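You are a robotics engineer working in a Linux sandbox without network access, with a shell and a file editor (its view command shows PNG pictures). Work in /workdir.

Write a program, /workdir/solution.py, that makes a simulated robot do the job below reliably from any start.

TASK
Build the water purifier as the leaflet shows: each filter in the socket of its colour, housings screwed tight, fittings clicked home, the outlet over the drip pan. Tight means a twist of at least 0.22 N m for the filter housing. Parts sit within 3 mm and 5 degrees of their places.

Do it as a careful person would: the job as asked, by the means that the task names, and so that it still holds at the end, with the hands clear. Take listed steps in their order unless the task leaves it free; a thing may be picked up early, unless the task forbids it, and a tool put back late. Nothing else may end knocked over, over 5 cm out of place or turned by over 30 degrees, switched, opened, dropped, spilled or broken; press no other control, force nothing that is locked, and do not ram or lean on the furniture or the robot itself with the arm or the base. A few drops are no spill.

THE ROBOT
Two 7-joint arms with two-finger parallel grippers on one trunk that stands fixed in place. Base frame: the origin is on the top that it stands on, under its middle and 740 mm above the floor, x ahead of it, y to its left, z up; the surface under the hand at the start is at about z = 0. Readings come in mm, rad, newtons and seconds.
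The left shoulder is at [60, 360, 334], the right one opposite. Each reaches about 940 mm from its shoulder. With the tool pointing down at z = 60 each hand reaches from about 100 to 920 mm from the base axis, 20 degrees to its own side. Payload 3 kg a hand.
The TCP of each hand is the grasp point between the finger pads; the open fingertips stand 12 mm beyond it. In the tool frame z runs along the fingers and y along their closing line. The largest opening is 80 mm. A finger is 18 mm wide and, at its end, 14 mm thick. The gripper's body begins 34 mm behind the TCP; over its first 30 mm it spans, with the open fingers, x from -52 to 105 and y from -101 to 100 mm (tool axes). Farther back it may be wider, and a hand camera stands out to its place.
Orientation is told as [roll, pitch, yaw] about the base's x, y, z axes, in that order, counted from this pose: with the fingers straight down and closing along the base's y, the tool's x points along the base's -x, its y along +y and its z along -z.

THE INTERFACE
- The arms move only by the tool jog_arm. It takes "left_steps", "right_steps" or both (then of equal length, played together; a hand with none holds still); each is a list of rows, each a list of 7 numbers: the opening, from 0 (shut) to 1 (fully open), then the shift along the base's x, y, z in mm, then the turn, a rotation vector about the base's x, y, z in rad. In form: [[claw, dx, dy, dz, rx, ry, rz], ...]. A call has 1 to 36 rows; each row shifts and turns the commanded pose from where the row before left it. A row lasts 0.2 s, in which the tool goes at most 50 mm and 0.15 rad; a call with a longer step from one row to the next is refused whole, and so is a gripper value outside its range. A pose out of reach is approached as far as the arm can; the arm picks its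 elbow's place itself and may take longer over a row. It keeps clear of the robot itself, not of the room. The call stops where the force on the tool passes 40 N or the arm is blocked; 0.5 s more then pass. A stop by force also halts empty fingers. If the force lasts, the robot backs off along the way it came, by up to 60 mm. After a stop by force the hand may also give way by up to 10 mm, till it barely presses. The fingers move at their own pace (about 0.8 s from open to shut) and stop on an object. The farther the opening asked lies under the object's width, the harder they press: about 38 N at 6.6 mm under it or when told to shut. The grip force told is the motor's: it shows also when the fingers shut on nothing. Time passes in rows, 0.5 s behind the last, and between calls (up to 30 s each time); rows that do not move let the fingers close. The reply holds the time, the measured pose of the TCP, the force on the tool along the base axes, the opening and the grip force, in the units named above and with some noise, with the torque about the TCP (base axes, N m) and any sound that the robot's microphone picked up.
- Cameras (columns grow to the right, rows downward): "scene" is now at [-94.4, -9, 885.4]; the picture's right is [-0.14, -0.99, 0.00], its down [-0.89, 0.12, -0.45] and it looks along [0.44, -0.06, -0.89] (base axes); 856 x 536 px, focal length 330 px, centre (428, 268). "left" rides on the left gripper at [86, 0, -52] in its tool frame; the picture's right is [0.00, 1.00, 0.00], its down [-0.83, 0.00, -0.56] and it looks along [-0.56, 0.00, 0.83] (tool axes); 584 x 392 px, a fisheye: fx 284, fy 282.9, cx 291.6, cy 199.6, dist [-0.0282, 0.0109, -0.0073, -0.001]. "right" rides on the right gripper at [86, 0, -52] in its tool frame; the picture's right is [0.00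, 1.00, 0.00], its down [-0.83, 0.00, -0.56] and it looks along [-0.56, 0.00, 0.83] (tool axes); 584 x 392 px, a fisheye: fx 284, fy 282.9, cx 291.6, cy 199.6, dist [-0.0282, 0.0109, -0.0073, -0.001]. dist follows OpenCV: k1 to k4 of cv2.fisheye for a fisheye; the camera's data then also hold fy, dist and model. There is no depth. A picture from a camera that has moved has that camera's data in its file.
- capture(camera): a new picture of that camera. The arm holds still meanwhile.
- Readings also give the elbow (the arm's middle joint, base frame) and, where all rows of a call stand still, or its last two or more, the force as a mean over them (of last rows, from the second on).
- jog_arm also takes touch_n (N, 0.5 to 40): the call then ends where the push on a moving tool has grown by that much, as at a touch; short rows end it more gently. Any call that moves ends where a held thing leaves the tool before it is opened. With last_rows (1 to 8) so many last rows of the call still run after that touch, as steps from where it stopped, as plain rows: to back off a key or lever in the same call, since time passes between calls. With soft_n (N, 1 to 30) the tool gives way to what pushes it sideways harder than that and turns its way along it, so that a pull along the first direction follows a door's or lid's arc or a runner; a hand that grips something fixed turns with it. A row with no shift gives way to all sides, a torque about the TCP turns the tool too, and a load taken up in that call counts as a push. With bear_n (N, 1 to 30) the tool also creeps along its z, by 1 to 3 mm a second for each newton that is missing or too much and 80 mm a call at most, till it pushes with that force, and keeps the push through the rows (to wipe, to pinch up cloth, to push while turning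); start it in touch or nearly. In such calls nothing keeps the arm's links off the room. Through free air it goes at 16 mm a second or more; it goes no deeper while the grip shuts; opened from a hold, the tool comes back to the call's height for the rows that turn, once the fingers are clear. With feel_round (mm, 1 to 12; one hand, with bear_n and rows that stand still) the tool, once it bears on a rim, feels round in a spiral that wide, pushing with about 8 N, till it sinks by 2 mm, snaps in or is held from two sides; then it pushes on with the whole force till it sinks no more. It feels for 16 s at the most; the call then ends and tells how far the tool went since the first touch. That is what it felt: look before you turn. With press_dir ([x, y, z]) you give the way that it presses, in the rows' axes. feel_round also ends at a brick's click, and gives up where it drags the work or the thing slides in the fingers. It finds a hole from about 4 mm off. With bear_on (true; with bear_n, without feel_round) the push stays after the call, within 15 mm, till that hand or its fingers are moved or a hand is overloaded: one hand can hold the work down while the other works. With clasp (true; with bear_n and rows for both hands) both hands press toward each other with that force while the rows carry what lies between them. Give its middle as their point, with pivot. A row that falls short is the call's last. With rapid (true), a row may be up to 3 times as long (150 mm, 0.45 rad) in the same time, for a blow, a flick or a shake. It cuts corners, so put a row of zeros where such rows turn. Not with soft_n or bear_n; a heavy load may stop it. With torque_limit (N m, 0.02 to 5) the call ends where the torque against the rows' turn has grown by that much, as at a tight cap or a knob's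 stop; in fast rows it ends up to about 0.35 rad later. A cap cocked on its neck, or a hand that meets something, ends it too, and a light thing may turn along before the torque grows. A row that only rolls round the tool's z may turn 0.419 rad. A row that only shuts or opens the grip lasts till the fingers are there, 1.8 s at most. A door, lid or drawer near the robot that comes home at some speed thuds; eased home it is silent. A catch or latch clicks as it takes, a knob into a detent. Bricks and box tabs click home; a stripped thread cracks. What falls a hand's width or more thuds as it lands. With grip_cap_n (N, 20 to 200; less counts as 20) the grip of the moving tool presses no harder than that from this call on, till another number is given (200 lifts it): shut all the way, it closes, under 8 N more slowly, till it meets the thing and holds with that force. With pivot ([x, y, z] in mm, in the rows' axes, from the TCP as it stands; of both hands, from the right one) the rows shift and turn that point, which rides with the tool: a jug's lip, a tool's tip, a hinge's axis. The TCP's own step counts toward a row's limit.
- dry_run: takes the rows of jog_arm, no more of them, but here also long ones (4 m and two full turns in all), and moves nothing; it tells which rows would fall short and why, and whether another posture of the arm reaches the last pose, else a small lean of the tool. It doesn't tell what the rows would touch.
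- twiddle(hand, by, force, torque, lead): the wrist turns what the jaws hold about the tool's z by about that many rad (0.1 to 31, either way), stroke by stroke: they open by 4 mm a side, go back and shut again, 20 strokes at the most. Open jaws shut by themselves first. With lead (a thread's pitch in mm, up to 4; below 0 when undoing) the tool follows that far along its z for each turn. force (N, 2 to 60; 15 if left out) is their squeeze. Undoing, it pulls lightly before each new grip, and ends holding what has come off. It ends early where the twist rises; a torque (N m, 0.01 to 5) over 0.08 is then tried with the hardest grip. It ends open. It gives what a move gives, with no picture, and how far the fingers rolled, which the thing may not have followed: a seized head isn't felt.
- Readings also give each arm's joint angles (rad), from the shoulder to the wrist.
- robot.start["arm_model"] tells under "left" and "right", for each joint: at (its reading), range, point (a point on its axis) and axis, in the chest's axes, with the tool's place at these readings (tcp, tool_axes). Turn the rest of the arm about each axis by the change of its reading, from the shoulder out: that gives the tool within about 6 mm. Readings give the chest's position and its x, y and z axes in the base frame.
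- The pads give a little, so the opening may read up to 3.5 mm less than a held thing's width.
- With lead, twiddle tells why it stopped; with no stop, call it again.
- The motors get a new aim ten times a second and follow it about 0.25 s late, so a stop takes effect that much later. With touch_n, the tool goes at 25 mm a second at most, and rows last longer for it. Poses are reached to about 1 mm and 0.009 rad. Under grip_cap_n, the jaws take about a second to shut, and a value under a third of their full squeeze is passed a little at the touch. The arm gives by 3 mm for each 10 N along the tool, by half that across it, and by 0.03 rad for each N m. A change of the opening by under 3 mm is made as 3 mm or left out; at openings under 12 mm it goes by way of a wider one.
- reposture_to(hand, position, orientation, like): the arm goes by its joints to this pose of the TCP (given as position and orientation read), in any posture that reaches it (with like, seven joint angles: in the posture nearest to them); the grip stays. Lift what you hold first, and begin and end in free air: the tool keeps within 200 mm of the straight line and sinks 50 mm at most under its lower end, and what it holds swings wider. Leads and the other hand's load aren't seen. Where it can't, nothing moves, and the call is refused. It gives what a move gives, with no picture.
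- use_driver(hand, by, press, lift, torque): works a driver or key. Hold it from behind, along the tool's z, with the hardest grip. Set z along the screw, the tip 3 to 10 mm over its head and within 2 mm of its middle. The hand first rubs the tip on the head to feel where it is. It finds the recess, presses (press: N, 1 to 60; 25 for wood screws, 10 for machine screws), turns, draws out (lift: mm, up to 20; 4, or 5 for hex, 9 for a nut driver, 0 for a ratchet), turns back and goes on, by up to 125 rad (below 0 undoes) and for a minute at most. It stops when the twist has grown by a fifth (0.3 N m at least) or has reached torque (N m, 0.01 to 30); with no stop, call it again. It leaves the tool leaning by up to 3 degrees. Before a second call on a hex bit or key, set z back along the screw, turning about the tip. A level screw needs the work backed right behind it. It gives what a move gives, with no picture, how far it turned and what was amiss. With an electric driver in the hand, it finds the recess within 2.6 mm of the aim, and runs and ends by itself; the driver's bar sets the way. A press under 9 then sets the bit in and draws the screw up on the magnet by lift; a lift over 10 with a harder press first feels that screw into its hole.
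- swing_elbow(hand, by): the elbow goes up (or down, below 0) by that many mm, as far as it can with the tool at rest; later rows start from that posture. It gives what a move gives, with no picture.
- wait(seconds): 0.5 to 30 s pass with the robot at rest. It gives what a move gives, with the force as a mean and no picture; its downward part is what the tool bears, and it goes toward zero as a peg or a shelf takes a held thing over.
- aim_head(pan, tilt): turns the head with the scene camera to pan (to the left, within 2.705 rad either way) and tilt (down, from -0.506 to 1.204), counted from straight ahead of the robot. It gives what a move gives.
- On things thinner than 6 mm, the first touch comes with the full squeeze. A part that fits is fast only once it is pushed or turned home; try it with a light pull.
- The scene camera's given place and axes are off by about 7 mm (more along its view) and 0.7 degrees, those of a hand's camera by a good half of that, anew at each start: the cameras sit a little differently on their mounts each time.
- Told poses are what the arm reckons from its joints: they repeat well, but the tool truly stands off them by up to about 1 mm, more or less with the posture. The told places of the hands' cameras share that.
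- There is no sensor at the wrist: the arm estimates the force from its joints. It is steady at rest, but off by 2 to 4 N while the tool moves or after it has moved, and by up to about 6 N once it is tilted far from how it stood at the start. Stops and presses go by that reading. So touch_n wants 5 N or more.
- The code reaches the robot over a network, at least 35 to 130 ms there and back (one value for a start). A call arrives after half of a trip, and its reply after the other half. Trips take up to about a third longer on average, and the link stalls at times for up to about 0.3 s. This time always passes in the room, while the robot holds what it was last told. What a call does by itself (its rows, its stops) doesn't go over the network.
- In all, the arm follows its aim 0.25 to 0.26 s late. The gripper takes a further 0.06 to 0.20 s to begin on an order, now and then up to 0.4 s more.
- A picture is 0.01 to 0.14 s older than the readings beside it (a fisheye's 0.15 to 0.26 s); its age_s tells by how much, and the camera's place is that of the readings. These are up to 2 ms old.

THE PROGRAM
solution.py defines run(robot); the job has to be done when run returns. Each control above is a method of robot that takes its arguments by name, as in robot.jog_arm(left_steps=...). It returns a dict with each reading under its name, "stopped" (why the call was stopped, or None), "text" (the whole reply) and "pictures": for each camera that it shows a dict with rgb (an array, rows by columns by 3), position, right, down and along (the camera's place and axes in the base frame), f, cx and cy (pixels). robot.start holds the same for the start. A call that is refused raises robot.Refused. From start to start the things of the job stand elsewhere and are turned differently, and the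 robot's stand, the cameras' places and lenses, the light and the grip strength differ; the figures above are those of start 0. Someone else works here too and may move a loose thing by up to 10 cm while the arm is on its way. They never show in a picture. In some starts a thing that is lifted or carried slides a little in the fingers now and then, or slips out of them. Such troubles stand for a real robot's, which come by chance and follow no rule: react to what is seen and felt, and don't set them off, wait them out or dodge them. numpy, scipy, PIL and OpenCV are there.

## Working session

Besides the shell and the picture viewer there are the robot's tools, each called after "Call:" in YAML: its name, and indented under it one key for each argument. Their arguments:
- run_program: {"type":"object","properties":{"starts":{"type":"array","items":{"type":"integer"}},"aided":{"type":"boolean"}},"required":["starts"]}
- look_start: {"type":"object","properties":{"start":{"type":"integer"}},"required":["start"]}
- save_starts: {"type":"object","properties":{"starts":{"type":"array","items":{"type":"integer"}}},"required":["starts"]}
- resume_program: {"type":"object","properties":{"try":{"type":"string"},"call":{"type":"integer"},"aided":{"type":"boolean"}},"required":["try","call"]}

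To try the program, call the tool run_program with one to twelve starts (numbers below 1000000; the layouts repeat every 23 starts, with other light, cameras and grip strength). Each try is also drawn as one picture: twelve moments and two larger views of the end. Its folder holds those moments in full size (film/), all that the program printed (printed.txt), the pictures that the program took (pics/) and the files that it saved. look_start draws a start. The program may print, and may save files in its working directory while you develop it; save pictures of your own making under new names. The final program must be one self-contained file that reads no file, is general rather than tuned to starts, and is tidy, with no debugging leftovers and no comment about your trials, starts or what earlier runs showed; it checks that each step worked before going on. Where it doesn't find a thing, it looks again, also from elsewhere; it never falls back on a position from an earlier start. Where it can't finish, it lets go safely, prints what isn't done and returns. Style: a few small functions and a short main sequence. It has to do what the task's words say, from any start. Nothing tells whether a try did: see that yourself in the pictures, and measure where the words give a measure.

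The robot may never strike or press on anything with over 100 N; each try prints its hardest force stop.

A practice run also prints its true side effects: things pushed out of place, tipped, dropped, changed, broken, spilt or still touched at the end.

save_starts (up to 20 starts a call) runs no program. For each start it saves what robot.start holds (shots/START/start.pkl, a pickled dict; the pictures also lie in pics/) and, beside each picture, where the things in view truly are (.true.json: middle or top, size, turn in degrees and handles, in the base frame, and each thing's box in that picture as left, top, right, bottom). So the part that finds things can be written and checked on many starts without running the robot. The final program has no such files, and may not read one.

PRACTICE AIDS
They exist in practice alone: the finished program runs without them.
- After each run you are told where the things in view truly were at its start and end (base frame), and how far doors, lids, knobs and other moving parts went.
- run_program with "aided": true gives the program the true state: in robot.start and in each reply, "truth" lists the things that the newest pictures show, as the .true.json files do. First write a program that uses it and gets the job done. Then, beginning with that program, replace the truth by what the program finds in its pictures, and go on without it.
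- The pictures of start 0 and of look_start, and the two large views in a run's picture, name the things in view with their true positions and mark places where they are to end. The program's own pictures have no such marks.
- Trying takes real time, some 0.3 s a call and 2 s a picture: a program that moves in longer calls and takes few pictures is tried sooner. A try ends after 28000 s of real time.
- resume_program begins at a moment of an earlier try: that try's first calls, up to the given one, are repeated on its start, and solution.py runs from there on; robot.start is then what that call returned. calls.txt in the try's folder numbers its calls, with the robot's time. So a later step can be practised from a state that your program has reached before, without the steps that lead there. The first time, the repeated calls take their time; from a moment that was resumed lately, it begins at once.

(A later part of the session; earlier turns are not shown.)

```bash
cd /workdir; cat src/70_survey.py src/75_search.py src/80_choose.py
```

```text
# ---------------------------------------------------------------- looking round




def find_table(view):
    """The middle of the table top, where a rectangle of its size covers the most wood."""
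    x, y = np.meshgrid(np.arange(-250, 1000, 5.), np.arange(-1400, 1400, 5.), indexing='ij')
    uv = view.project(np.stack([x, y, 0 * x], -1))
    r, g, b = np.moveaxis(sample(view.rgb, uv), -1, 0)
    votes = sample(view.open, uv, cv2.INTER_NEAREST) * (((r > 1.3 * g) & (g > 1.2 * b)) - .3)
    score = cv2.boxFilter(votes, -1, TABLE[::-1] // 5, borderType=cv2.BORDER_CONSTANT)
    best = score > score.max() - .002
    return np.array([x[best].mean(), y[best].mean(), 0])


def walls(middle):
    """Bounds behind the table and at both its ends."""
    x, y = TABLE / 2
    shape = [box(WHITE, low, high, step=5000) for low, high in (
        ((x + 20, -2000, -700), (x + 300, 2000, 1500)), ((-1500, y + 20, -700), (1500, y + 300, 1500)),
        ((-1500, -y - 400, -700), (1500, -y - 150, 1500)))]
    return Thing(shape, frame(middle), 15)


def look_from(cell, tools, sides=MIRROR):
    """Takes a hand to the easiest of these poses, the other one out of its way, and takes a picture."""
    choices = []
    for arm in cell.arms:
        if arm.side in sides:
            costs, q = rate(arm.side, arm.clutter(), tools, arm.in_hand(), hover=0)
            costs += .15 * ((q - arm.joints) ** 2).sum(1)
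            choices.append((costs.min(), q[costs.argmin()], arm))
    cost, q, arm = min(choices, key=lambda choice: choice[0])
    if np.isfinite(cost):
        cell.use(arm, q)
        return cell.look(arm.side)


@contextlib.contextmanager
def unknown_space(cell, shape):
    """Keeps the arms out of a space in which unseen things may stand."""
    cell.bounds.append(thing := Thing(shape, np.eye(4), 10))
    try:
        yield
    finally:
        cell.bounds.remove(thing)


def unknown_table(cell):
    return unknown_space(cell, [box(WOOD, (-100, -1200, 0), (900, 1200, 110), step=5000),
                                box(WOOD, (560, -1200, 0), (900, 1200, 290), step=5000)])


def get_ready(cell):
    """Parks the arms and finds the table."""
    for arm in cell.arms:
        x, y, z = arm.tool[:3, 3]
        arm.jog(shift(min(0, 560 - x), 0, max(0, 450 - z)) @ arm.tool, step=40)
    with unknown_table(cell):
        for arm in cell.arms:
            arm.travel(PARKED)
    cell.call('aim_head', pan=0, tilt=1.15)
    cell.middle = find_table(cell.look('scene'))
    cell.bounds.append(walls(cell.middle))


def survey(cell, scatter=0):
    """Pictures of the whole table from above; with scatter, from other places each time."""
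    views, random = [], np.random.default_rng()
    for k, y in enumerate(np.linspace(-560, 560, 5)):
        for x in (-190, 130)[::(-1) ** k]:
            spot = cell.middle + (x, y, 0) + random.uniform(-scatter, scatter, 3) * (1, 1, 0)
            views.append(look_from(cell, viewpoints(spot, 440, [0, .2, -.2]), ['left' if spot[1] > 0 else 'right']))
    return [view for view in views if view]


def base_matches(cell, views, yaws, count):
    chart = Chart(views, cell.fixtures, cell.middle[:2] - TABLE / 2, cell.middle[:2] + TABLE / 2, (20, 38, 56), 8.)
    return chart.matches(BASE, np.eye(4), 215, yaws, count)


def find_base(cell, views):
    matches = base_matches(cell, views, np.arange(0, 2 * np.pi, .05), 1)
    if not matches or matches[0][0] < .45:
        raise Trouble('the purifier base is not to be seen')
    cell.move_base(matches[0][1])


def circle_base(cell):
    """Pictures of the base from several sides, with either hand."""
    views = []
    for arm in sorted(cell.arms, key=lambda arm: -norm(arm.joints - PARKED)):
        for k, spins in enumerate(np.array([[8, 7, 6, 5], [2, 3, 1, 4], [22, 21, 23, 20], [16, 17, 18, 19]])):
            tools = viewpoints(cell.base.middle + (0, 0, TOP), (270, 230)[k % 2], (0, .25, .5))
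            views.append(look_from(cell, tools.reshape(24, -1, 4, 4)[spins].reshape(-1, 4, 4), [arm.side]))
    return [view for view in views if view]


def calibrate(cell, views):
    """Fits the base's pose and the hand cameras' seats on their mounts to pictures of the base."""
    base = cell.base
    for widths, slack in (((7, 6, 5, 4, 3), .01), ((3, 2, 2, 1.5), .1), ((1.5, 1, 1), .1)):
        unknowns = [(base, (20, 20, .1, .0005, .0005, .1), frame(base.middle))]
        unknowns += [(cell.cameras[side], (4, 4, 6, .008, .008, .008), None) for side in MIRROR]
        unknowns += [(view, np.repeat([slack, slack / 1000], 3), None) for view in views]
        fit(sights := [Sight(view, base, cell.fixtures) for view in views], unknowns, widths)
    log('base', p6(cell.base.pose), [p6(cell.cameras[side].mount) for side in MIRROR], np.round([sight.support for sight in sights], 2))
    if np.percentile([sight.support for sight in sights], 25) < .4:
        raise Trouble('the pictures do not agree on the place of the base')


def find_leaflet(cell, views):
    chart = Chart(views, cell.things(), cell.middle[:2] + (0, -400), cell.middle[:2] + (380, 400), (6, 20), 10.)
    matches = chart.matches(LEAFLET, np.eye(4), 250, np.arange(-.5, .5, .03) - QUARTER, 6)
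    guesses = [Thing(LEAFLET, pose, 6) for _, pose in matches]
    support = [settle(guess, nearest_views(views, guess.middle, 4), cell.things(), widths=(10, 8, 6, 4, 3, 2, 1.5))
               for guess in guesses]
    log('leaflet', np.round(support, 2))
    if max(support, default=0) < .4:
        raise Trouble('the leaflet is not to be seen')
    cell.leaflet.pose = guesses[np.argmax(support)].pose


def filter_seats(cell, views):
    """For each filter, the seat of the socket that has its colour."""
    rims = (cell.base.pose @ np.array(SEATS)[:, None] @ ALL_ROUND @ shift(20.8, 0, RIM - TOP))[..., :3, 3]
    looks = sum((likeness(sample(view.rgb, view.project(rims))) * sample(view.open, view.project(rims))[..., None]).mean(1)
                for view in views)
    colours = [colour for _, colour in SOCKETS.values()]
    log('sockets', (looks[:, colours] / len(views)).round(2).tolist())
    return [SEATS[k] for k in max(itertools.permutations(range(4)), key=lambda order: looks[order, colours].sum())]


def take_stock(cell, scatter):
    """Finds the base, the leaflet and the parts; returns the seats of the filters."""
    cell.base.pose = cell.leaflet.pose = None
    for camera in cell.cameras.values():
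        camera.mount = np.eye(4)
    with unknown_table(cell):
        views = survey(cell, scatter)
        find_base(cell, views)
        close = circle_base(cell)
    calibrate(cell, close + nearest_views(views, cell.base.middle, 6))
    find_leaflet(cell, views + close)
    recognise(views + close, cell.things(), cell.parts, cell.middle[:2] - TABLE / 2 + 20, cell.middle[:2] + TABLE / 2 - 20)
    save(cell, 'survey.pkl')
    return filter_seats(cell, close)


def look_round(cell):
    """Takes stock of the table, again from other places if need be; returns the seats of the filters."""
    get_ready(cell)
    for scatter in (0, 60):
        with contextlib.suppress(Trouble):
            return take_stock(cell, scatter)
    return take_stock(cell, 60)


# ---------------------------------------------------------------- looking again

WIDE = (8, 6, 4, 3, 2, 1.5, 1)


def look_at(cell, point, distance=300):
    """Pictures of a place from four sides, with the hands kept over whatever may stand there."""
    with unknown_space(cell, [lathe(WOOD, [(170, 0), (170, 115)], shift(*point[:2]))]):
        views = [look_from(cell, side) for side in viewpoints(point, distance, (-.45, -.65)).reshape(4, -1, 4, 4)]
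        if sum(map(bool, views)) < 3:
            views += [look_from(cell, side) for side in viewpoints(point, 380, (.3, 0, -.3)).reshape(3, -1, 4, 4)]
    return [view for view in views if view]


def has_left(cell, part, views):
    """Whether pictures that show a part's place well fail to show the part there. Several of them also refit its pose."""
    shown = [view for view in nearest_views(views, part.middle, 4) if Sight(view, part, cell.things(part)).clear > .6]
    if not shown:
        return False
    guess = Thing(part.shape, part.pose, 0, part.kind)
    support = settle(guess, shown, cell.things(part), widths=(3, 2, 1.5, 1, 1))
    if support < .6: log('    left?', part.kind.name, part.middle, '%.2f' % support, len(shown), off(cell, part))
    if support < (.35 if len(shown) < 3 or astray(part) else .5) or norm(guess.middle - part.middle) > 8:
        return True
    if len(shown) > 2 and norm(shown[2].pose[:3, 3] - part.middle) < 450:
        part.pose = guess.pose
    return False


def recheck(cell, views):
    for part in cell.loose():
        if part.pose is not None and has_left(cell, part, views):
            part.pose = None


def adopt(cell, guess):
    part = next(part for part in cell.lost() if part.kind is guess.kind)
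    part.pose = guess.pose
    log('  found', part.kind.name, part.middle.round(), 'tilt %.0f' % np.degrees(np.arccos(part.pose[2, 2].clip(-1, 1))), np.round(guess.info, 2), 'astray' * astray(part), off(cell, part))


def identify(cell, place):
    """Looks closely at a place and takes note of the lost parts that it plainly shows; returns the next best guess."""
    TAG[:] = ['close', str(COUNT[0])]
    views = look_at(cell, place, 240)
    TAG[:] = []
    recheck(cell, views)
    while cell.lost() and (found := guesses(cell, views, place[:2] - 120, place[:2] + 120, 3, 20)):
        log('    guesses', [(g.kind.name, *np.round(g.info, 2).tolist()) for _, g in found[:4]])
        if found[0][0] < .85:
            return found[:1]
        adopt(cell, found[0][1])
    return []


def search(cell, spot):
    """Finds the base and the loose parts that have left their places: first round a spot, then all over the table."""
    views, doubtful, places = refind_base(cell), [], []
    low, high = cell.middle[:2] - TABLE / 2, cell.middle[:2] + TABLE / 2
    for reach in (330, 2000):
        with unknown_table(cell) if reach > 1000 else contextlib.nullcontext():
            views += survey(cell, 60) if reach > 1000 else look_at(cell, spot, 360) if norm(spot - cell.base.middle) > 120 else []
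        recheck(cell, views)
        looks = len(places) + len(cell.lost()) + 1
        for _, guess in cell.lost() and guesses(cell, views, np.maximum(low, spot[:2] - reach), np.minimum(high, spot[:2] + reach), 5, 30):
            if len(places) < looks and any(part.kind is guess.kind for part in cell.lost()) and all(
                    norm(guess.middle - place) > 70 for place in places):
                places.append(guess.middle)
                log('  place', guess.kind.name, guess.middle.round(), np.round(guess.info, 2), 't%.0f' % cell.reading['time'])
                doubtful += identify(cell, guess.middle)
        if not cell.lost():
            return
    for merit, guess in sorted(doubtful, key=lambda pair: -pair[0]):
        if merit > .5 and any(part.kind is guess.kind for part in cell.lost()) and not overlaps(guess, cell.things(cell.base)):
            adopt(cell, guess)


def sight_base(cell, views, pose):
    """The base as pictures show it near a pose, and what share of its outline they bear out."""
    guess = Thing(BASE, pose, 0)
    others = [Thing(part.shape, pose @ inv(cell.base.pose) @ part.pose, 2) for part in cell.parts if part.seat is not None]
    others += cell.fixtures + [part for part in cell.loose() if part.pose is not None]
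    return guess, settle(guess, views, others, (6, 6, .15, .001, .001, .03), WIDE)


def refind_base(cell):
    """Measures the base's pose anew, since it may slide or be moved; returns the pictures."""
    views, before = look_at(cell, cell.base.middle + (0, 0, TOP)), cell.base.pose
    guess, support = sight_base(cell, views, before)
    if support < .5:
        yaws = np.arctan2(before[1, 0], before[0, 0]) + np.arange(-.8, .8, .04)
        poses = [before] + [pose for _, pose in base_matches(cell, views, yaws, 4)]
        guess, support = max((sight_base(cell, views, pose) for pose in poses), key=lambda pair: pair[1])
    log('    refind base %.2f' % support, p6(inv(before) @ guess.pose))
    if support < .4:
        raise Trouble('the purifier base is not to be seen')
    cell.move_base(guess.pose)
    log('    ', base_off(cell, 0))
    return views


def base_stays(cell, views):
    guess, support = sight_base(cell, views, cell.base.pose)
    corners = np.array([(-150, 0, TOP), (150, 0, TOP)])
    log('    base %.2f' % support, p6(inv(cell.base.pose) @ guess.pose)[[0, 1, 5]], base_off(cell, 0))
    return support > .5 and norm(apply(guess.pose, corners) - apply(cell.base.pose, corners), axis=1).max() < 1.6


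# ---------------------------------------------------------------- choosing grasps

DETOUR = 9


class Holds:
    """For each arm and grasp, the cheapest of several poses at which to hold a part, with its cost and posture.

    Askew, the wide open hand comes down at an angle to the part, which the fingers then turn into line."""

    def __init__(self, cell, kind, poses, things, hover=HOVER, play=PLAY, askew=False, spare=False):
        grasps = kind.grasps[:None if spare else kind.usual]
        self.hover, self.openings = hover, np.minimum(80, kind.widths[:len(grasps)] + play)
        poses = poses[:, None] + 0 * grasps
        if askew:
            pivots = frame((poses @ grasps)[..., :3, 3])
            poses = np.concatenate([pivots @ turn(2, angle) @ inv(pivots) @ poses for angle in (-.5, -.3, .3, .5)])
        tools = (poses @ grasps).reshape(-1, 4, 4)
        hands = np.tile([hand_balls(opening) for opening in self.openings], (len(poses), 1, 1))
        costs, q = zip(*(rate(arm.side, arm.clutter(things), tools, hands, hover) for arm in cell.arms))
        costs = np.reshape(costs + 2 * (1 + tools[:, 2, 2]) + 3 * askew, (2, len(poses), -1))
        best, each = costs.argmin(1), np.arange(len(grasps))
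        self.costs, self.poses = costs.min(1), poses[best, each]
        self.q = np.reshape(q, (2, len(poses), -1, 7))[[[0], [1]], best, each]


def pickups(cell, part, extra=(), spare=False):
    """The holds for taking a part up from where it rests; in a tight spot, with more poses, a shorter way and less play."""
    kind, things = part.kind, [*cell.things(part), Thing(part.shape, part.pose, 1), *extra]
    finer = turn(2, np.arange(72) * np.pi / 36) if len(kind.alike) > 2 and not spare else kind.alike
    ways, found = [(kind.alike, HOVER), (finer, 45, 9)], []
    for turns, *way in ways + [(kind.alike, 45, 80, True)] * (kind is not JUMPER and not upright(part.pose)):
        found.append(Holds(cell, kind, part.pose @ turns, things, *way, spare=spare))
        for side, grasp in part.failed:
            found[-1].costs[side, grasp:grasp + 1] += 3
        if found[-1].costs.min() < DETOUR:
            break
    return min(found, key=lambda holds: holds.costs.min())


def releases(kind, held, width):
    """Tool poses that stand a held part on the table at the origin, with the angle by which each leaves it from rest."""
    ups = (kind.rests[:, None] @ kind.alike @ inv(held))[..., 2, :3].reshape(-1, 3)
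    rolls, tilts = np.radians([*itertools.product(range(-30, 31, 10), range(-90, 91, 6))]).T
    rolls, tilts = np.r_[rolls, np.arcsin(ups[:, 1].clip(-1, 1))], np.r_[tilts, np.arctan2(ups[:, 0], -ups[:, 2])]
    tools = turn(0, rolls) @ turn(1, tilts) @ DOWN
    lowest = apply(tools @ held, kind.balls[:, :3])[..., 2].min(1)
    tools = frame(-np.c_[apply(tools @ held, kind.middle[None])[:, 0, :2], lowest]) @ tools
    clear = (carry(tools, hand_balls(min(80, width + PLAY))) @ (0, 0, 1, -1)).min(1) > 1.8
    return tools, np.where(clear, np.arccos((tools[:, 2, :3] @ ups.T).max(1).clip(-1, 1)), np.inf)


def towers(cell):
    """The housings as they will stand on the base."""
    return [Thing(HOUSING.shape, cell.base.pose @ seat @ shift(z=8), 2) for seat in SEATS]


def free_spots(cell, part, count=4):
    """Places on the table with much room round them."""
    spots = np.array([*itertools.product(range(220, 561, 20), cell.middle[1] + np.arange(-600, 601, 20), [15.])])
    room = np.min([distance(thing.shape, thing.pose, spots) for thing in cell.things(part) + cell.bounds[1:]], 0)
    merit = np.where(room > 45, np.minimum(room, 150) - norm(spots[:, :2] - (380, 0), axis=1) / 12, -np.inf)
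    found = []
    while len(found) < count and np.isfinite(merit.max()):
        found.append(spots[merit.argmax()] * (1, 1, 0))
        merit[norm(spots - found[-1], axis=1) < 150] = -np.inf
    return found


def stopovers(cell, part):
    """Where a part can be set down for a new grasp: the holds for setting it down and for taking it up again."""
    kind, things, found = part.kind, cell.things(part) + towers(cell), []
    for spot, rest in itertools.product(free_spots(cell, part), kind.rests):
        for yaw in ALL_ROUND[:24 // len(kind.alike) if upright(rest) else 24:3]:
            poses = frame(spot) @ yaw @ centred(kind, rest) @ kind.alike
            if Clutter(things).room(carry(poses[0], kind.balls)).min() > 3.9:
                up = down = Holds(cell, kind, poses, things)
                if upright(rest) and len(kind.leans) > 1:
                    down = Holds(cell, kind, (poses[:, None] @ kind.leans).reshape(-1, 4, 4), things)
                down.costs += 0 if upright(rest) else 1
                found.append((down, up))
    return found


def choose(cell, part, start, home):
    """Given the holds for a part at its start and at its home: the hold to take, and the holds at its next goal."""
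    goals, ways = [home], home.costs[None]
    if np.isfinite(start.costs).any() and (start.costs + home.costs).min() > DETOUR:
        stops = stopovers(cell, part)
        goals += [down for down, _ in stops]
        for _ in range(2):
            ways = np.array([home.costs] + [down.costs + DETOUR + (up.costs + ways.min(0)).min() for down, up in stops])
    total = start.costs + ways
    log('  plan', part.kind.name, 'direct %.1f best %.1f' % (total[0].min(), total.min()))
    if np.isinf(total.min()):
        raise Blocked(f'no way to move the {part.kind.name}', part)
    goal, *hold = np.unravel_index(total.argmin(), total.shape)
    return tuple(hold), goals[goal]


def choose_spot(arm):
    """Where a hand best sets its load aside: the load's pose and the arm's posture."""
    cell, part = arm.cell, arm.load
    tools, leans = releases(part.kind, arm.held, part.kind.widths[arm.hold[1]])
    costs = 12 * leans + 2 * tools[:, 2, 2]
    best, things = np.argsort(costs)[:8], cell.things() + towers(cell)
    tools = (frame(free_spots(cell, part))[:, None, None] @ ALL_ROUND[:, None] @ tools[best]).reshape(-1, 4, 4)
    more, q = rate(arm.side, arm.clutter(things), tools, hand_balls(min(80, arm.gap + PLAY)))
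    costs = np.resize(costs[best], len(more)) + more + 5 * (4 - Clutter(things).room(carry(tools @ arm.held, part.kind.balls)).min(1))
    if np.isinf(costs.min()):
        raise Trouble(f'no place to set down the {part.kind.name}')
    return tools[costs.argmin()] @ arm.held, q[costs.argmin()]
```

```bash
cd /workdir; cat src/85_handle.py src/88_seat.py src/90_build.py
```

```text
# ---------------------------------------------------------------- handling parts

def hover_over(arm, tool, q, height):
    arm.cell.use(arm, follow(arm.side, q, shift(z=height) @ tool)[0])


def approach(cell, tools, opening, hover, part, extra=lambda q: 0):
    """Brings the hand that is best placed for it over one of these poses at a part; returns the arm and that pose."""
    rated = [rate(arm.side, arm.clutter(cell.things(part)), tools, hand_balls(opening), hover) for arm in cell.arms]
    side = np.argmin([np.minimum(costs, 5).mean() + .2 * (arm is not cell.active) for arm, (costs, _) in zip(cell.arms, rated)])
    arm, (costs, q) = cell.arms[side], rated[side]
    if np.isinf(costs.min()):
        raise Blocked(f'no hand can reach the {part.kind.name}', part)
    k = np.argmin(costs + extra(q))
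    arm.grip(opening, grip_cap_n=200)
    hover_over(arm, tools[k], q[k], hover)
    return arm, tools[k]


def check_neighbours(cell, view, point, *but):
    for part in cell.loose():
        if part in cell.things(*but) and norm(part.middle - point) < 200 and has_left(cell, part, [view]):
            part.pose = None
            raise Trouble(f'the {part.kind.name} has been moved')


def sight_part(cell, part, view):
    """Measures a part's pose anew from close by; tells how that differs from the pose that was planned for."""
    before, reverse = part.pose, frame(part.middle) @ HALF_TURN[1] @ frame(-part.middle)
    poses = [before] if upright(before) or astray(part) else [before, reverse @ before]
    guesses = [Thing(part.shape, pose, 0, part.kind) for pose in poses]
    support = [settle(guess, [view], cell.things(part), widths=WIDE) - .08 * k for k, guess in enumerate(guesses)]
    if max(support) > .4:
        part.pose = guesses[np.argmax(support)].pose
    log('  sight', part.kind.name, np.round(support, 2), (part.pose - before)[:3, 3], off(cell, part))
    if max(support) <= (.2 if astray(part) else .4) or norm(part.pose[:3, 3] - before[:3, 3]) > 8:
        raise Trouble(f'the {part.kind.name} is not where it was')
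    return part.pose @ inv(before)


def take(cell, part, hold, start):
    """Looks at a part from above, grips it and lifts it; returns the arm."""
    arm, kind = cell.arms[hold[0]], part.kind
    grasp, width = kind.grasps[hold[1]], kind.widths[hold[1]]
    log('  take', kind.name, arm.side, 't%.0f' % cell.reading['time'], 'grasp', hold[1], 'w', width, 'lean %.0f' % np.degrees(np.arccos(-(start.poses[hold] @ grasp)[2, 2])), 'hover', start.hover, 'open', start.openings[hold[1]])
    part.failed.append(hold)
    arm.grip(start.openings[hold[1]])
    hover_over(arm, start.poses[hold] @ grasp, start.q[hold], start.hover)
    view = cell.look(arm.side)
    pose = sight_part(cell, part, view) @ start.poses[hold]
    check_neighbours(cell, view, part.middle, part)
    arm.reach(shift(z=min(start.hover, 27 + part.middle[2] * 2 - (pose @ grasp)[2, 3])) @ pose @ grasp)
    arm.go(pose @ grasp, touch_n=8)
    arm.reach(pose @ grasp)
    arm.grip(0, grip_cap_n=kind.squeeze)
    log('    gap', arm.gap, arm.read('finger_force'), p6(inv(pose @ grasp) @ arm.tool))
    if not max(width - 4, 1) < arm.gap < width + 2.5:
        raise Trouble(f'the fingers did not close on the {kind.name}')
    arm.load, arm.held, arm.hold = part, inv(arm.tool) @ pose, hold
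    if kind is GASKET and hold[1] < kind.usual:
        arm.held = inv(grasp)
    arm.jog(shift(z=start.hover) @ arm.tool, step=25)
    part.failed.clear()
    return arm


def watch_load(arm, view):
    """Follows a load that has slid in the fingers, as far as the picture tells that from its blur."""
    part = arm.load
    part.pose = arm.tool @ arm.held
    guess = Thing(part.shape, part.pose, 0, part.kind)
    support = settle(guess, [view], [], (4, .3, 4, .012, .1, .05), (10, 7, 5, 3, 2, 1.5, 1), arm.tool)
    change = inv(part.pose) @ guess.pose
    change = np.r_[change[:3, 3], rotvec(change)]
    plain = np.abs(change) > np.r_[part.kind.blur * np.array([1, 1, 2]), .09, .09, .03]
    log('    held %.2f' % support, p6(nudge(change)), plain * 1, 'fit', off(arm.cell, guess), 'pick', off(arm.cell, part))
    if support > .35:
        arm.held = arm.held @ nudge(change * plain)


def withdraw(arm):
    """Takes the hand off its work by the way that leaves most room."""
    back, up = -arm.tool[:3, 2], np.array([0, 0, 1.])
    ways = np.array([60 * up, 45 * up + 25 * back, 20 * up + 50 * back, 60 * back])
    paths = frame(ways[:, None] * np.linspace(.1, 1, 10)[:, None]) @ arm.tool
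    room = arm.clutter(now=True).room(carry(paths, hand_balls(arm.gap))).min(-1)
    reached = follow(arm.side, np.tile(arm.joints, (len(ways), 1)), paths[:, -1])[1]
    arm.jog(paths[np.argmax(np.minimum(room, 1.5).sum(1) + 5 * reached + ways[:, 2] / 200), -1], step=15)


def let_go(arm, pose):
    """Opens the fingers, leaving the load at a pose, and withdraws."""
    part, arm.load, part.pose = arm.load, None, pose
    arm.grip(min(80, part.kind.widths[arm.hold[1]] + PLAY))
    withdraw(arm)


def lower(arm, goal, step=3):
    """Lowers the load toward a pose till it touches, and a little farther if it does not."""
    arm.jog(shift(z=-6) @ goal @ inv(arm.held), step=step, touch_n=6)


def set_down(arm, goal, q):
    """Sets the load down on the table and looks where it has come to rest."""
    cell, part = arm.cell, arm.load
    hover_over(arm, goal @ inv(arm.held), q, HOVER)
    arm.reach(shift(z=25) @ goal @ inv(arm.held))
    view = cell.look(arm.side)
    watch_load(arm, view)
    check_neighbours(cell, view, goal[:3, 3])
    arm.go(shift(z=15) @ goal @ inv(arm.held), touch_n=8)
    lower(arm, goal)
    say(arm, 'down', goal)
    rested, level = as_rested(part.kind, goal)
    let_go(arm, rested if level else goal)
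    if level:
        sight_part(cell, part, cell.look(arm.side))
    else:
        part.pose = None
        identify(cell, goal[:3, 3])
        if part.pose is None:
            raise Trouble(f'the {part.kind.name} is not where it was set down')


def shelve(cell, part):
    """Takes a part to a free spot by any grasp, and turns it toward one of its usual ways to rest."""
    kind, start = part.kind, pickups(cell, part, spare=True)
    costs = start.costs + [12 * releases(kind, inv(grasp), width)[1].min() + (k >= kind.usual) if np.isfinite(start.costs[:, k]).any()
                           else 0 for k, (width, grasp) in enumerate(zip(kind.widths, kind.grasps))]
    log('  shelve', kind.name, 'pick %.1f all %.1f' % (start.costs.min(), costs.min()))
    if np.isinf(costs.min()):
        raise Blocked(f'no way to move the {kind.name}', part)
    arm = take(cell, part, np.unravel_index(costs.argmin(), costs.shape), start)
    set_down(arm, *choose_spot(arm))


# ---------------------------------------------------------------- putting parts in

TIGHT = .55
TAPS = frame(1.4 * ALL_ROUND[[0, 12, 4, 16, 8, 20], :3, 0])


def height(arm, goal):
    return (arm.tool @ arm.held - goal)[2, 3]


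def slip_on(arm, goal, slack):
    """Lowers a gasket round its socket till the fingertips all but meet the rim."""
    for z in (2.5, -1.2):
        arm.reach(shift(z=z) @ goal @ inv(arm.held))
        say(arm, 'slip', goal)


def free_gasket(cell, gasket):
    """Presses on the high side of a gasket that is wedged on its socket, and draws it out over the rim."""
    high = frame((cell.base.pose @ gasket.seat)[:3, 3], rot(2, np.arctan2(*-gasket.pose[1::-1, 2])))
    arm, tool = approach(cell, high @ shift(27, 0, 54) @ HALF_TURN @ DOWN, 0, 30, gasket)
    arm.reach(tool)
    arm.jog(shift(z=-22) @ tool, step=2, touch_n=6)
    arm.play(np.outer([0] * 2 + [.85] * 8 + [0] * 4, np.r_[high[:3, 0], 0, 0, 0]), bear_n=10)
    arm.jog(shift(z=70) @ arm.tool)


def tap(arm, goal):
    lower(arm, goal)
    say(arm, 'touch', goal)
    arm.press(9)
    say(arm, 'bear', goal)


def slide_in(arm, goal, slack):
    """Lowers a part into its seat; where it stops on a rim, tries a little to each side and then feels round."""
    tap(arm, goal)
    for aside in [*TAPS, np.eye(4)]:
        if height(arm, goal) > slack:
            arm.jog(shift(z=5) @ arm.tool)
            say(arm, 'up', goal)
            arm.jog(shift(z=height(arm, goal)) @ aside @ goal @ inv(arm.held))
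            tap(arm, aside @ goal)
    if height(arm, goal) > slack:
        arm.press(10, feel_round=4)
        say(arm, 'feel', goal)
        arm.press(9)
        say(arm, 'bear', goal)
    if not -9 < height(arm, goal) < slack + 1.5:
        raise Trouble(f'the {arm.load.kind.name} does not go into its seat')


def push_in(arm, goal, slack):
    """Pushes a filter into its socket till it sinks no more."""
    slide_in(arm, goal, slack)
    for force in (18, 22, 22, 25, 25):
        before = height(arm, goal)
        arm.press(force)
        say(arm, 'push', goal)
        if force > 18 and before - height(arm, goal) < .5:
            break
    if height(arm, goal) > slack / 2:
        raise Trouble(f'the {arm.load.kind.name} does not go home')


def click_in(arm, goal, slack):
    """Pushes a fitting onto its pegs, harder and harder, till it is heard to click."""
    arm.cell.heard = ''
    slide_in(arm, goal, slack)
    arm.grip(0, grip_cap_n=200)
    for push in (lambda: arm.press(22), lambda: arm.press(28), lambda: arm.press(30, feel_round=2),
                 lambda: arm.jog(shift(z=-4) @ arm.tool, step=.5)):
        if 'snap' not in arm.cell.heard:
            push()
            say(arm, 'push', goal)
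    if 'snap' not in arm.cell.heard:
        raise Trouble(f'the {arm.load.kind.name} does not click')


def screw_tight(cell, step):
    """Grips a housing's cap from above and turns it down its thread till the twist rises."""
    housing = step.part
    arm, tool = approach(cell, housing.pose @ ALL_ROUND @ grasp(0, 0, 94), 72, 45, housing, lambda q: .5 * (q[:, 6] + .8) ** 2)
    arm.reach(shift(z=25) @ tool)
    arm.go(tool, touch_n=8)
    for _ in range(3):
        reply = cell.call('twiddle', hand=arm.side, by=10, force=30, torque=TIGHT, lead=4)
        step.rolled += float(re.search(r'fingers rolled: (\S+)', reply['text'])[1])
        step.tight = step.rolled > 14 and 'twist' in (reply['stopped'] or '')
        housing.seat = step.seat @ shift(z=step.stop * max(0, 1 - step.rolled / 15))
        housing.pose = cell.base.pose @ housing.seat
        log('    rolled %.1f' % step.rolled, 't%.0f' % reply['time'], (arm.tool - tool)[:3, 3])
        if step.tight or step.rolled > 19:
            break
    arm.jog(shift(z=50) @ arm.tool)
    if not step.tight:
        raise Trouble('the housing does not screw tight')


def sight_seat(arm, view, goal):
    """Corrects a pose on the base by where the picture shows the sockets and pegs round it."""
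    cell, near = arm.cell, goal[:3, 3]
    whole, support = sight_base(cell, [view], cell.base.pose)
    log('    whole %.2f n%d' % (support, whole.seen), (whole.pose @ inv(cell.base.pose) @ goal - goal)[:2, 3], base_off(cell, near))
    if whole.seen > 20 and (support < .33 or norm(whole.pose @ inv(cell.base.pose) @ goal - goal) > 6):
        raise Trouble('the base has been moved')
    shape = [solid for solid in BASE[1:] if norm((cell.base.pose @ solid.at)[:3, 3] - near) < 125]
    guesses = [Thing(shape, shift(*start) @ cell.base.pose, 0) for start in ((0, 0), (3, 0), (-3, 0), (0, 3), (0, -3))]
    support = [settle(guess, [view], cell.things(cell.base) + [arm.load], (3, 3, .3, .001, .001, .005),
                      (12, 9, 6, 4, 3, 2, 1.5, 1), frame(near)) for guess in guesses]
    seen = guesses[np.argmax(support)].pose @ inv(cell.base.pose) @ goal
    log('    close %.2f' % max(support), (seen - goal)[:3, 3])
    return seen if max(support) > .4 and norm((seen - goal)[:3, 3]) < 3 else goal


def sits(cell, part, views):
    """Whether pictures show a part in its seat. A gasket that hangs on the socket's rim is given that pose."""
    guess, others = Thing(part.shape, cell.base.pose @ part.seat, 0, part.kind), cell.things(part)
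    support = settle(guess, views, others, (1.5, 1.5, 1, .02, .02, .02), (4, 3, 2, 1.5, 1, 1))
    log('    sits %.2f' % support, p6(inv(cell.base.pose @ part.seat) @ guess.pose))
    part.pose = cell.base.pose @ part.seat
    if part.kind is not GASKET:
        return support > .33
    hung = [Thing(part.shape, part.pose @ T @ shift(3.5, 0, 16.5) @ turn(1, .42), 0, GASKET) for T in ALL_ROUND[::3]]
    hangs = [settle(guess, views, others, (2, 2, 2, .1, .1, .1), (7, 5, 4, 3, 2, 1.5, 1)) for guess in hung]
    log('    hangs %.2f' % max(hangs))
    if max(hangs) > max(.45, support + .1):
        part.pose = hung[np.argmax(hangs)].pose
        return False
    return support > .45


# ---------------------------------------------------------------- building

class Step:
    """A part's seat on the base and how it is put in. Counted up from the seat: entry is where the part meets the
    base, stop where the hand lets go of it, and slack how much higher it may seem to be once it has gone in."""

    def __init__(self, name, kind, seat, put_in, entry, stop=0., slack=5.):
        self.name, self.kind, self.seat, self.put_in = name, kind, seat, put_in
        self.entry, self.stop, self.slack = entry, stop, slack
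        self.part, self.rolled, self.tight = None, 0., kind is not HOUSING


def leaflet_steps(sockets):
    """The steps in the leaflet's order, given the seat of each filter."""
    return ([Step(f'gasket {k}', GASKET, seat, slip_on, 22, 20.5) for k, seat in enumerate(SEATS, 1)]
            + [Step(kind.name, kind, seat, push_in, 22, slack=14) for kind, seat in zip(FILTERS, sockets)]
            + [Step(f'housing {k}', HOUSING, seat @ shift(z=8), slide_in, 88, 10, 2.5) for k, seat in enumerate(SEATS, 1)]
            + [Step(f'jumper {k}', JUMPER, seat, click_in, 9) for k, seat in enumerate(JUMPER_SEATS, 1)]
            + [Step('gauge', GAUGE, GAUGE_SEAT, click_in, 9), Step('knob', KNOB, KNOB_SEAT, click_in, 9),
               Step('drip pan', PAN, PAN_SEAT, slide_in, 5, slack=2), Step('drip grid', GRID, PAN_SEAT @ shift(z=4), slide_in, 14, 3),
               Step('outlet', OUTLET, OUTLET_SEAT @ turn(2, -.018), click_in, 9)])


def make_room(cell, step):
    """Before a tall part goes in, moves the parts away that it would wall in."""
    for part in cell.loose() if step.kind in (*FILTERS, HOUSING) else ():
        if part in cell.things() and part.kind not in FILTERS and norm(part.middle - (cell.base.pose @ step.seat)[:3, 3]) < 220:
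            if pickups(cell, part, towers(cell)).costs.min() > pickups(cell, part).costs.min() + 2.5:
                log('  walled in', part.kind.name, part.middle)
                shelve(cell, part)


def fetch(cell, step):
    """Brings a part over its seat, by way of stopovers where it needs a new grasp; returns the arm and the pose."""
    kind, parts = step.kind, [part for part in cell.loose(step.kind) if part.pose is not None]
    if not parts:
        raise Trouble(f'no {kind.name} is to be seen')
    for _ in range(4):
        seats = cell.base.pose @ step.seat @ shift(z=step.stop) @ kind.alike
        home = Holds(cell, kind, seats, cell.things(*parts[:len(parts) == 1]), step.entry - step.stop + 45)
        if kind is GASKET:
            home.costs[:, kind.grasps[:kind.usual, 2, 2] > -.99] = np.inf
        part, start = min(((part, pickups(cell, part)) for part in parts),
                          key=lambda pair: min((pair[1].costs + home.costs).min(), pair[1].costs.min() + 2 * DETOUR))
        hold, goal = choose(cell, part, start, home)
        arm, parts = take(cell, part, hold, start), [part]
        if goal is home:
            hover_over(arm, home.poses[hold] @ inv(arm.held), home.q[hold], home.hover)
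            return arm, home.poses[hold]
        set_down(arm, goal.poses[hold], goal.q[hold])
    raise Trouble(f'no good grasp of the {kind.name}')


def place(cell, step):
    """Fetches a part, lines it up with its seat by a picture of both, and puts it in."""
    arm, goal = fetch(cell, step)
    over = shift(z=step.entry - step.stop)
    arm.reach(shift(z=12) @ over @ goal @ inv(arm.held))
    view = cell.look(arm.side)
    watch_load(arm, view)
    goal = sight_seat(arm, view, goal)
    arm.reach(shift(z=5) @ over @ goal @ inv(arm.held))
    step.put_in(arm, goal, step.slack)
    step.part, arm.load.seat = arm.load, step.seat @ shift(z=0 if step.tight else step.stop)
    step.part.doubt = 2
    let_go(arm, cell.base.pose @ step.part.seat)


def confirm(cell, step):
    """Looks whether the part sits and the base has stayed: from where the hand is, and if need be from all round."""
    part = step.part
    for pushes_left in (2, 1, 0):
        views = [cell.look(cell.active.side)]
        if base_stays(cell, views) and sits(cell, part, views) or sits(cell, part, refind_base(cell)):
            return truth_at(cell, part.seat, 12)
        if not (pushes_left and part.kind is GASKET and part.pose[2, 3] > TOP + 5):
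            break
        free_gasket(cell, part)
    part.seat, step.part = None, None
    raise Trouble(f'the {part.kind.name} does not sit in its place')


def tidy_up(cell):
    """Brings the parts that lie anyhow to rest on the table, the topmost first."""
    for _ in range(6):
        if strays := [part for part in cell.loose() if part.pose is not None and astray(part)]:
            shelve(cell, max(strays, key=lambda part: part.middle[2]))


def install(cell, step):
    if step.part is None:
        tidy_up(cell)
        make_room(cell, step)
        place(cell, step)
    if not step.tight:
        screw_tight(cell, step)
    confirm(cell, step)


def unblock(cell, part):
    """Moves the neighbour that is most in the way of a part."""
    def hindrance(other):
        pose, other.pose = other.pose, None
        cost, other.pose = pickups(cell, part).costs.min(), pose
        return cost
    near = [other for other in cell.loose() if other in cell.things(part) and norm(other.middle - part.middle) < 260]
    near = [other for other in near if np.isfinite(pickups(cell, other).costs).any()]
    if near:
        shelve(cell, min(near, key=lambda other: (hindrance(other), norm(other.middle - part.middle))))


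def free_hand(arm):
    """Takes a hand off its work, and sets down what it holds."""
    if not arm.load:
        arm.grip(min(80, max(arm.opening, arm.gap + PLAY)))
        return withdraw(arm)
    arm.jog(shift(z=max(30, 130 - (arm.tool @ arm.held)[2, 3] + 30 * (arm.load.kind is HOUSING))) @ arm.tool)
    set_down(arm, *choose_spot(arm))


def recover(cell, trouble):
    if isinstance(trouble, Blocked) and not cell.active.load:
        return unblock(cell, trouble.part)
    spot = cell.active.tool[:3, 3] * (1, 1, 0)
    free_hand(cell.active)
    search(cell, spot)


def carry_out(cell, step):
    """Does a step; after trouble it gets its bearings and tries again, several times."""
    trouble = None
    for _ in range(9):
        try:
            if trouble:
                recover(cell, trouble)
            log('STEP', step.name, 't%.0f' % cell.reading['time'])
            return install(cell, step)
        except Trouble as caught:
            trouble = caught
            log('!!', caught, 't%.0f' % cell.reading['time'])
    raise trouble


def give_up(arm):
    """Empties a hand: at a free spot if it can, else by lowering its load till that rests."""
    with contextlib.suppress(Trouble):
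        free_hand(arm)
    if arm.load:
        with contextlib.suppress(Trouble):
            arm.jog(shift(z=-arm.tool[2, 3]) @ arm.tool, touch_n=6)
            let_go(arm, arm.tool @ arm.held)


def run(robot):
    cell, steps = Cell(robot), leaflet_steps(SEATS)
    try:
        steps = leaflet_steps(look_round(cell))
        if cell.lost():
            search(cell, cell.base.middle)
        while steps:
            carry_out(cell, steps[0])
            save(cell)
            steps.pop(0)
    except (Trouble, robot.Refused) as trouble:
        print(f'Stopped because {trouble}. Not done: {", ".join(step.name for step in steps)}.')
        give_up(cell.active)
    for arm in cell.arms:
        with contextlib.suppress(Trouble):
            arm.travel(PARKED)
```

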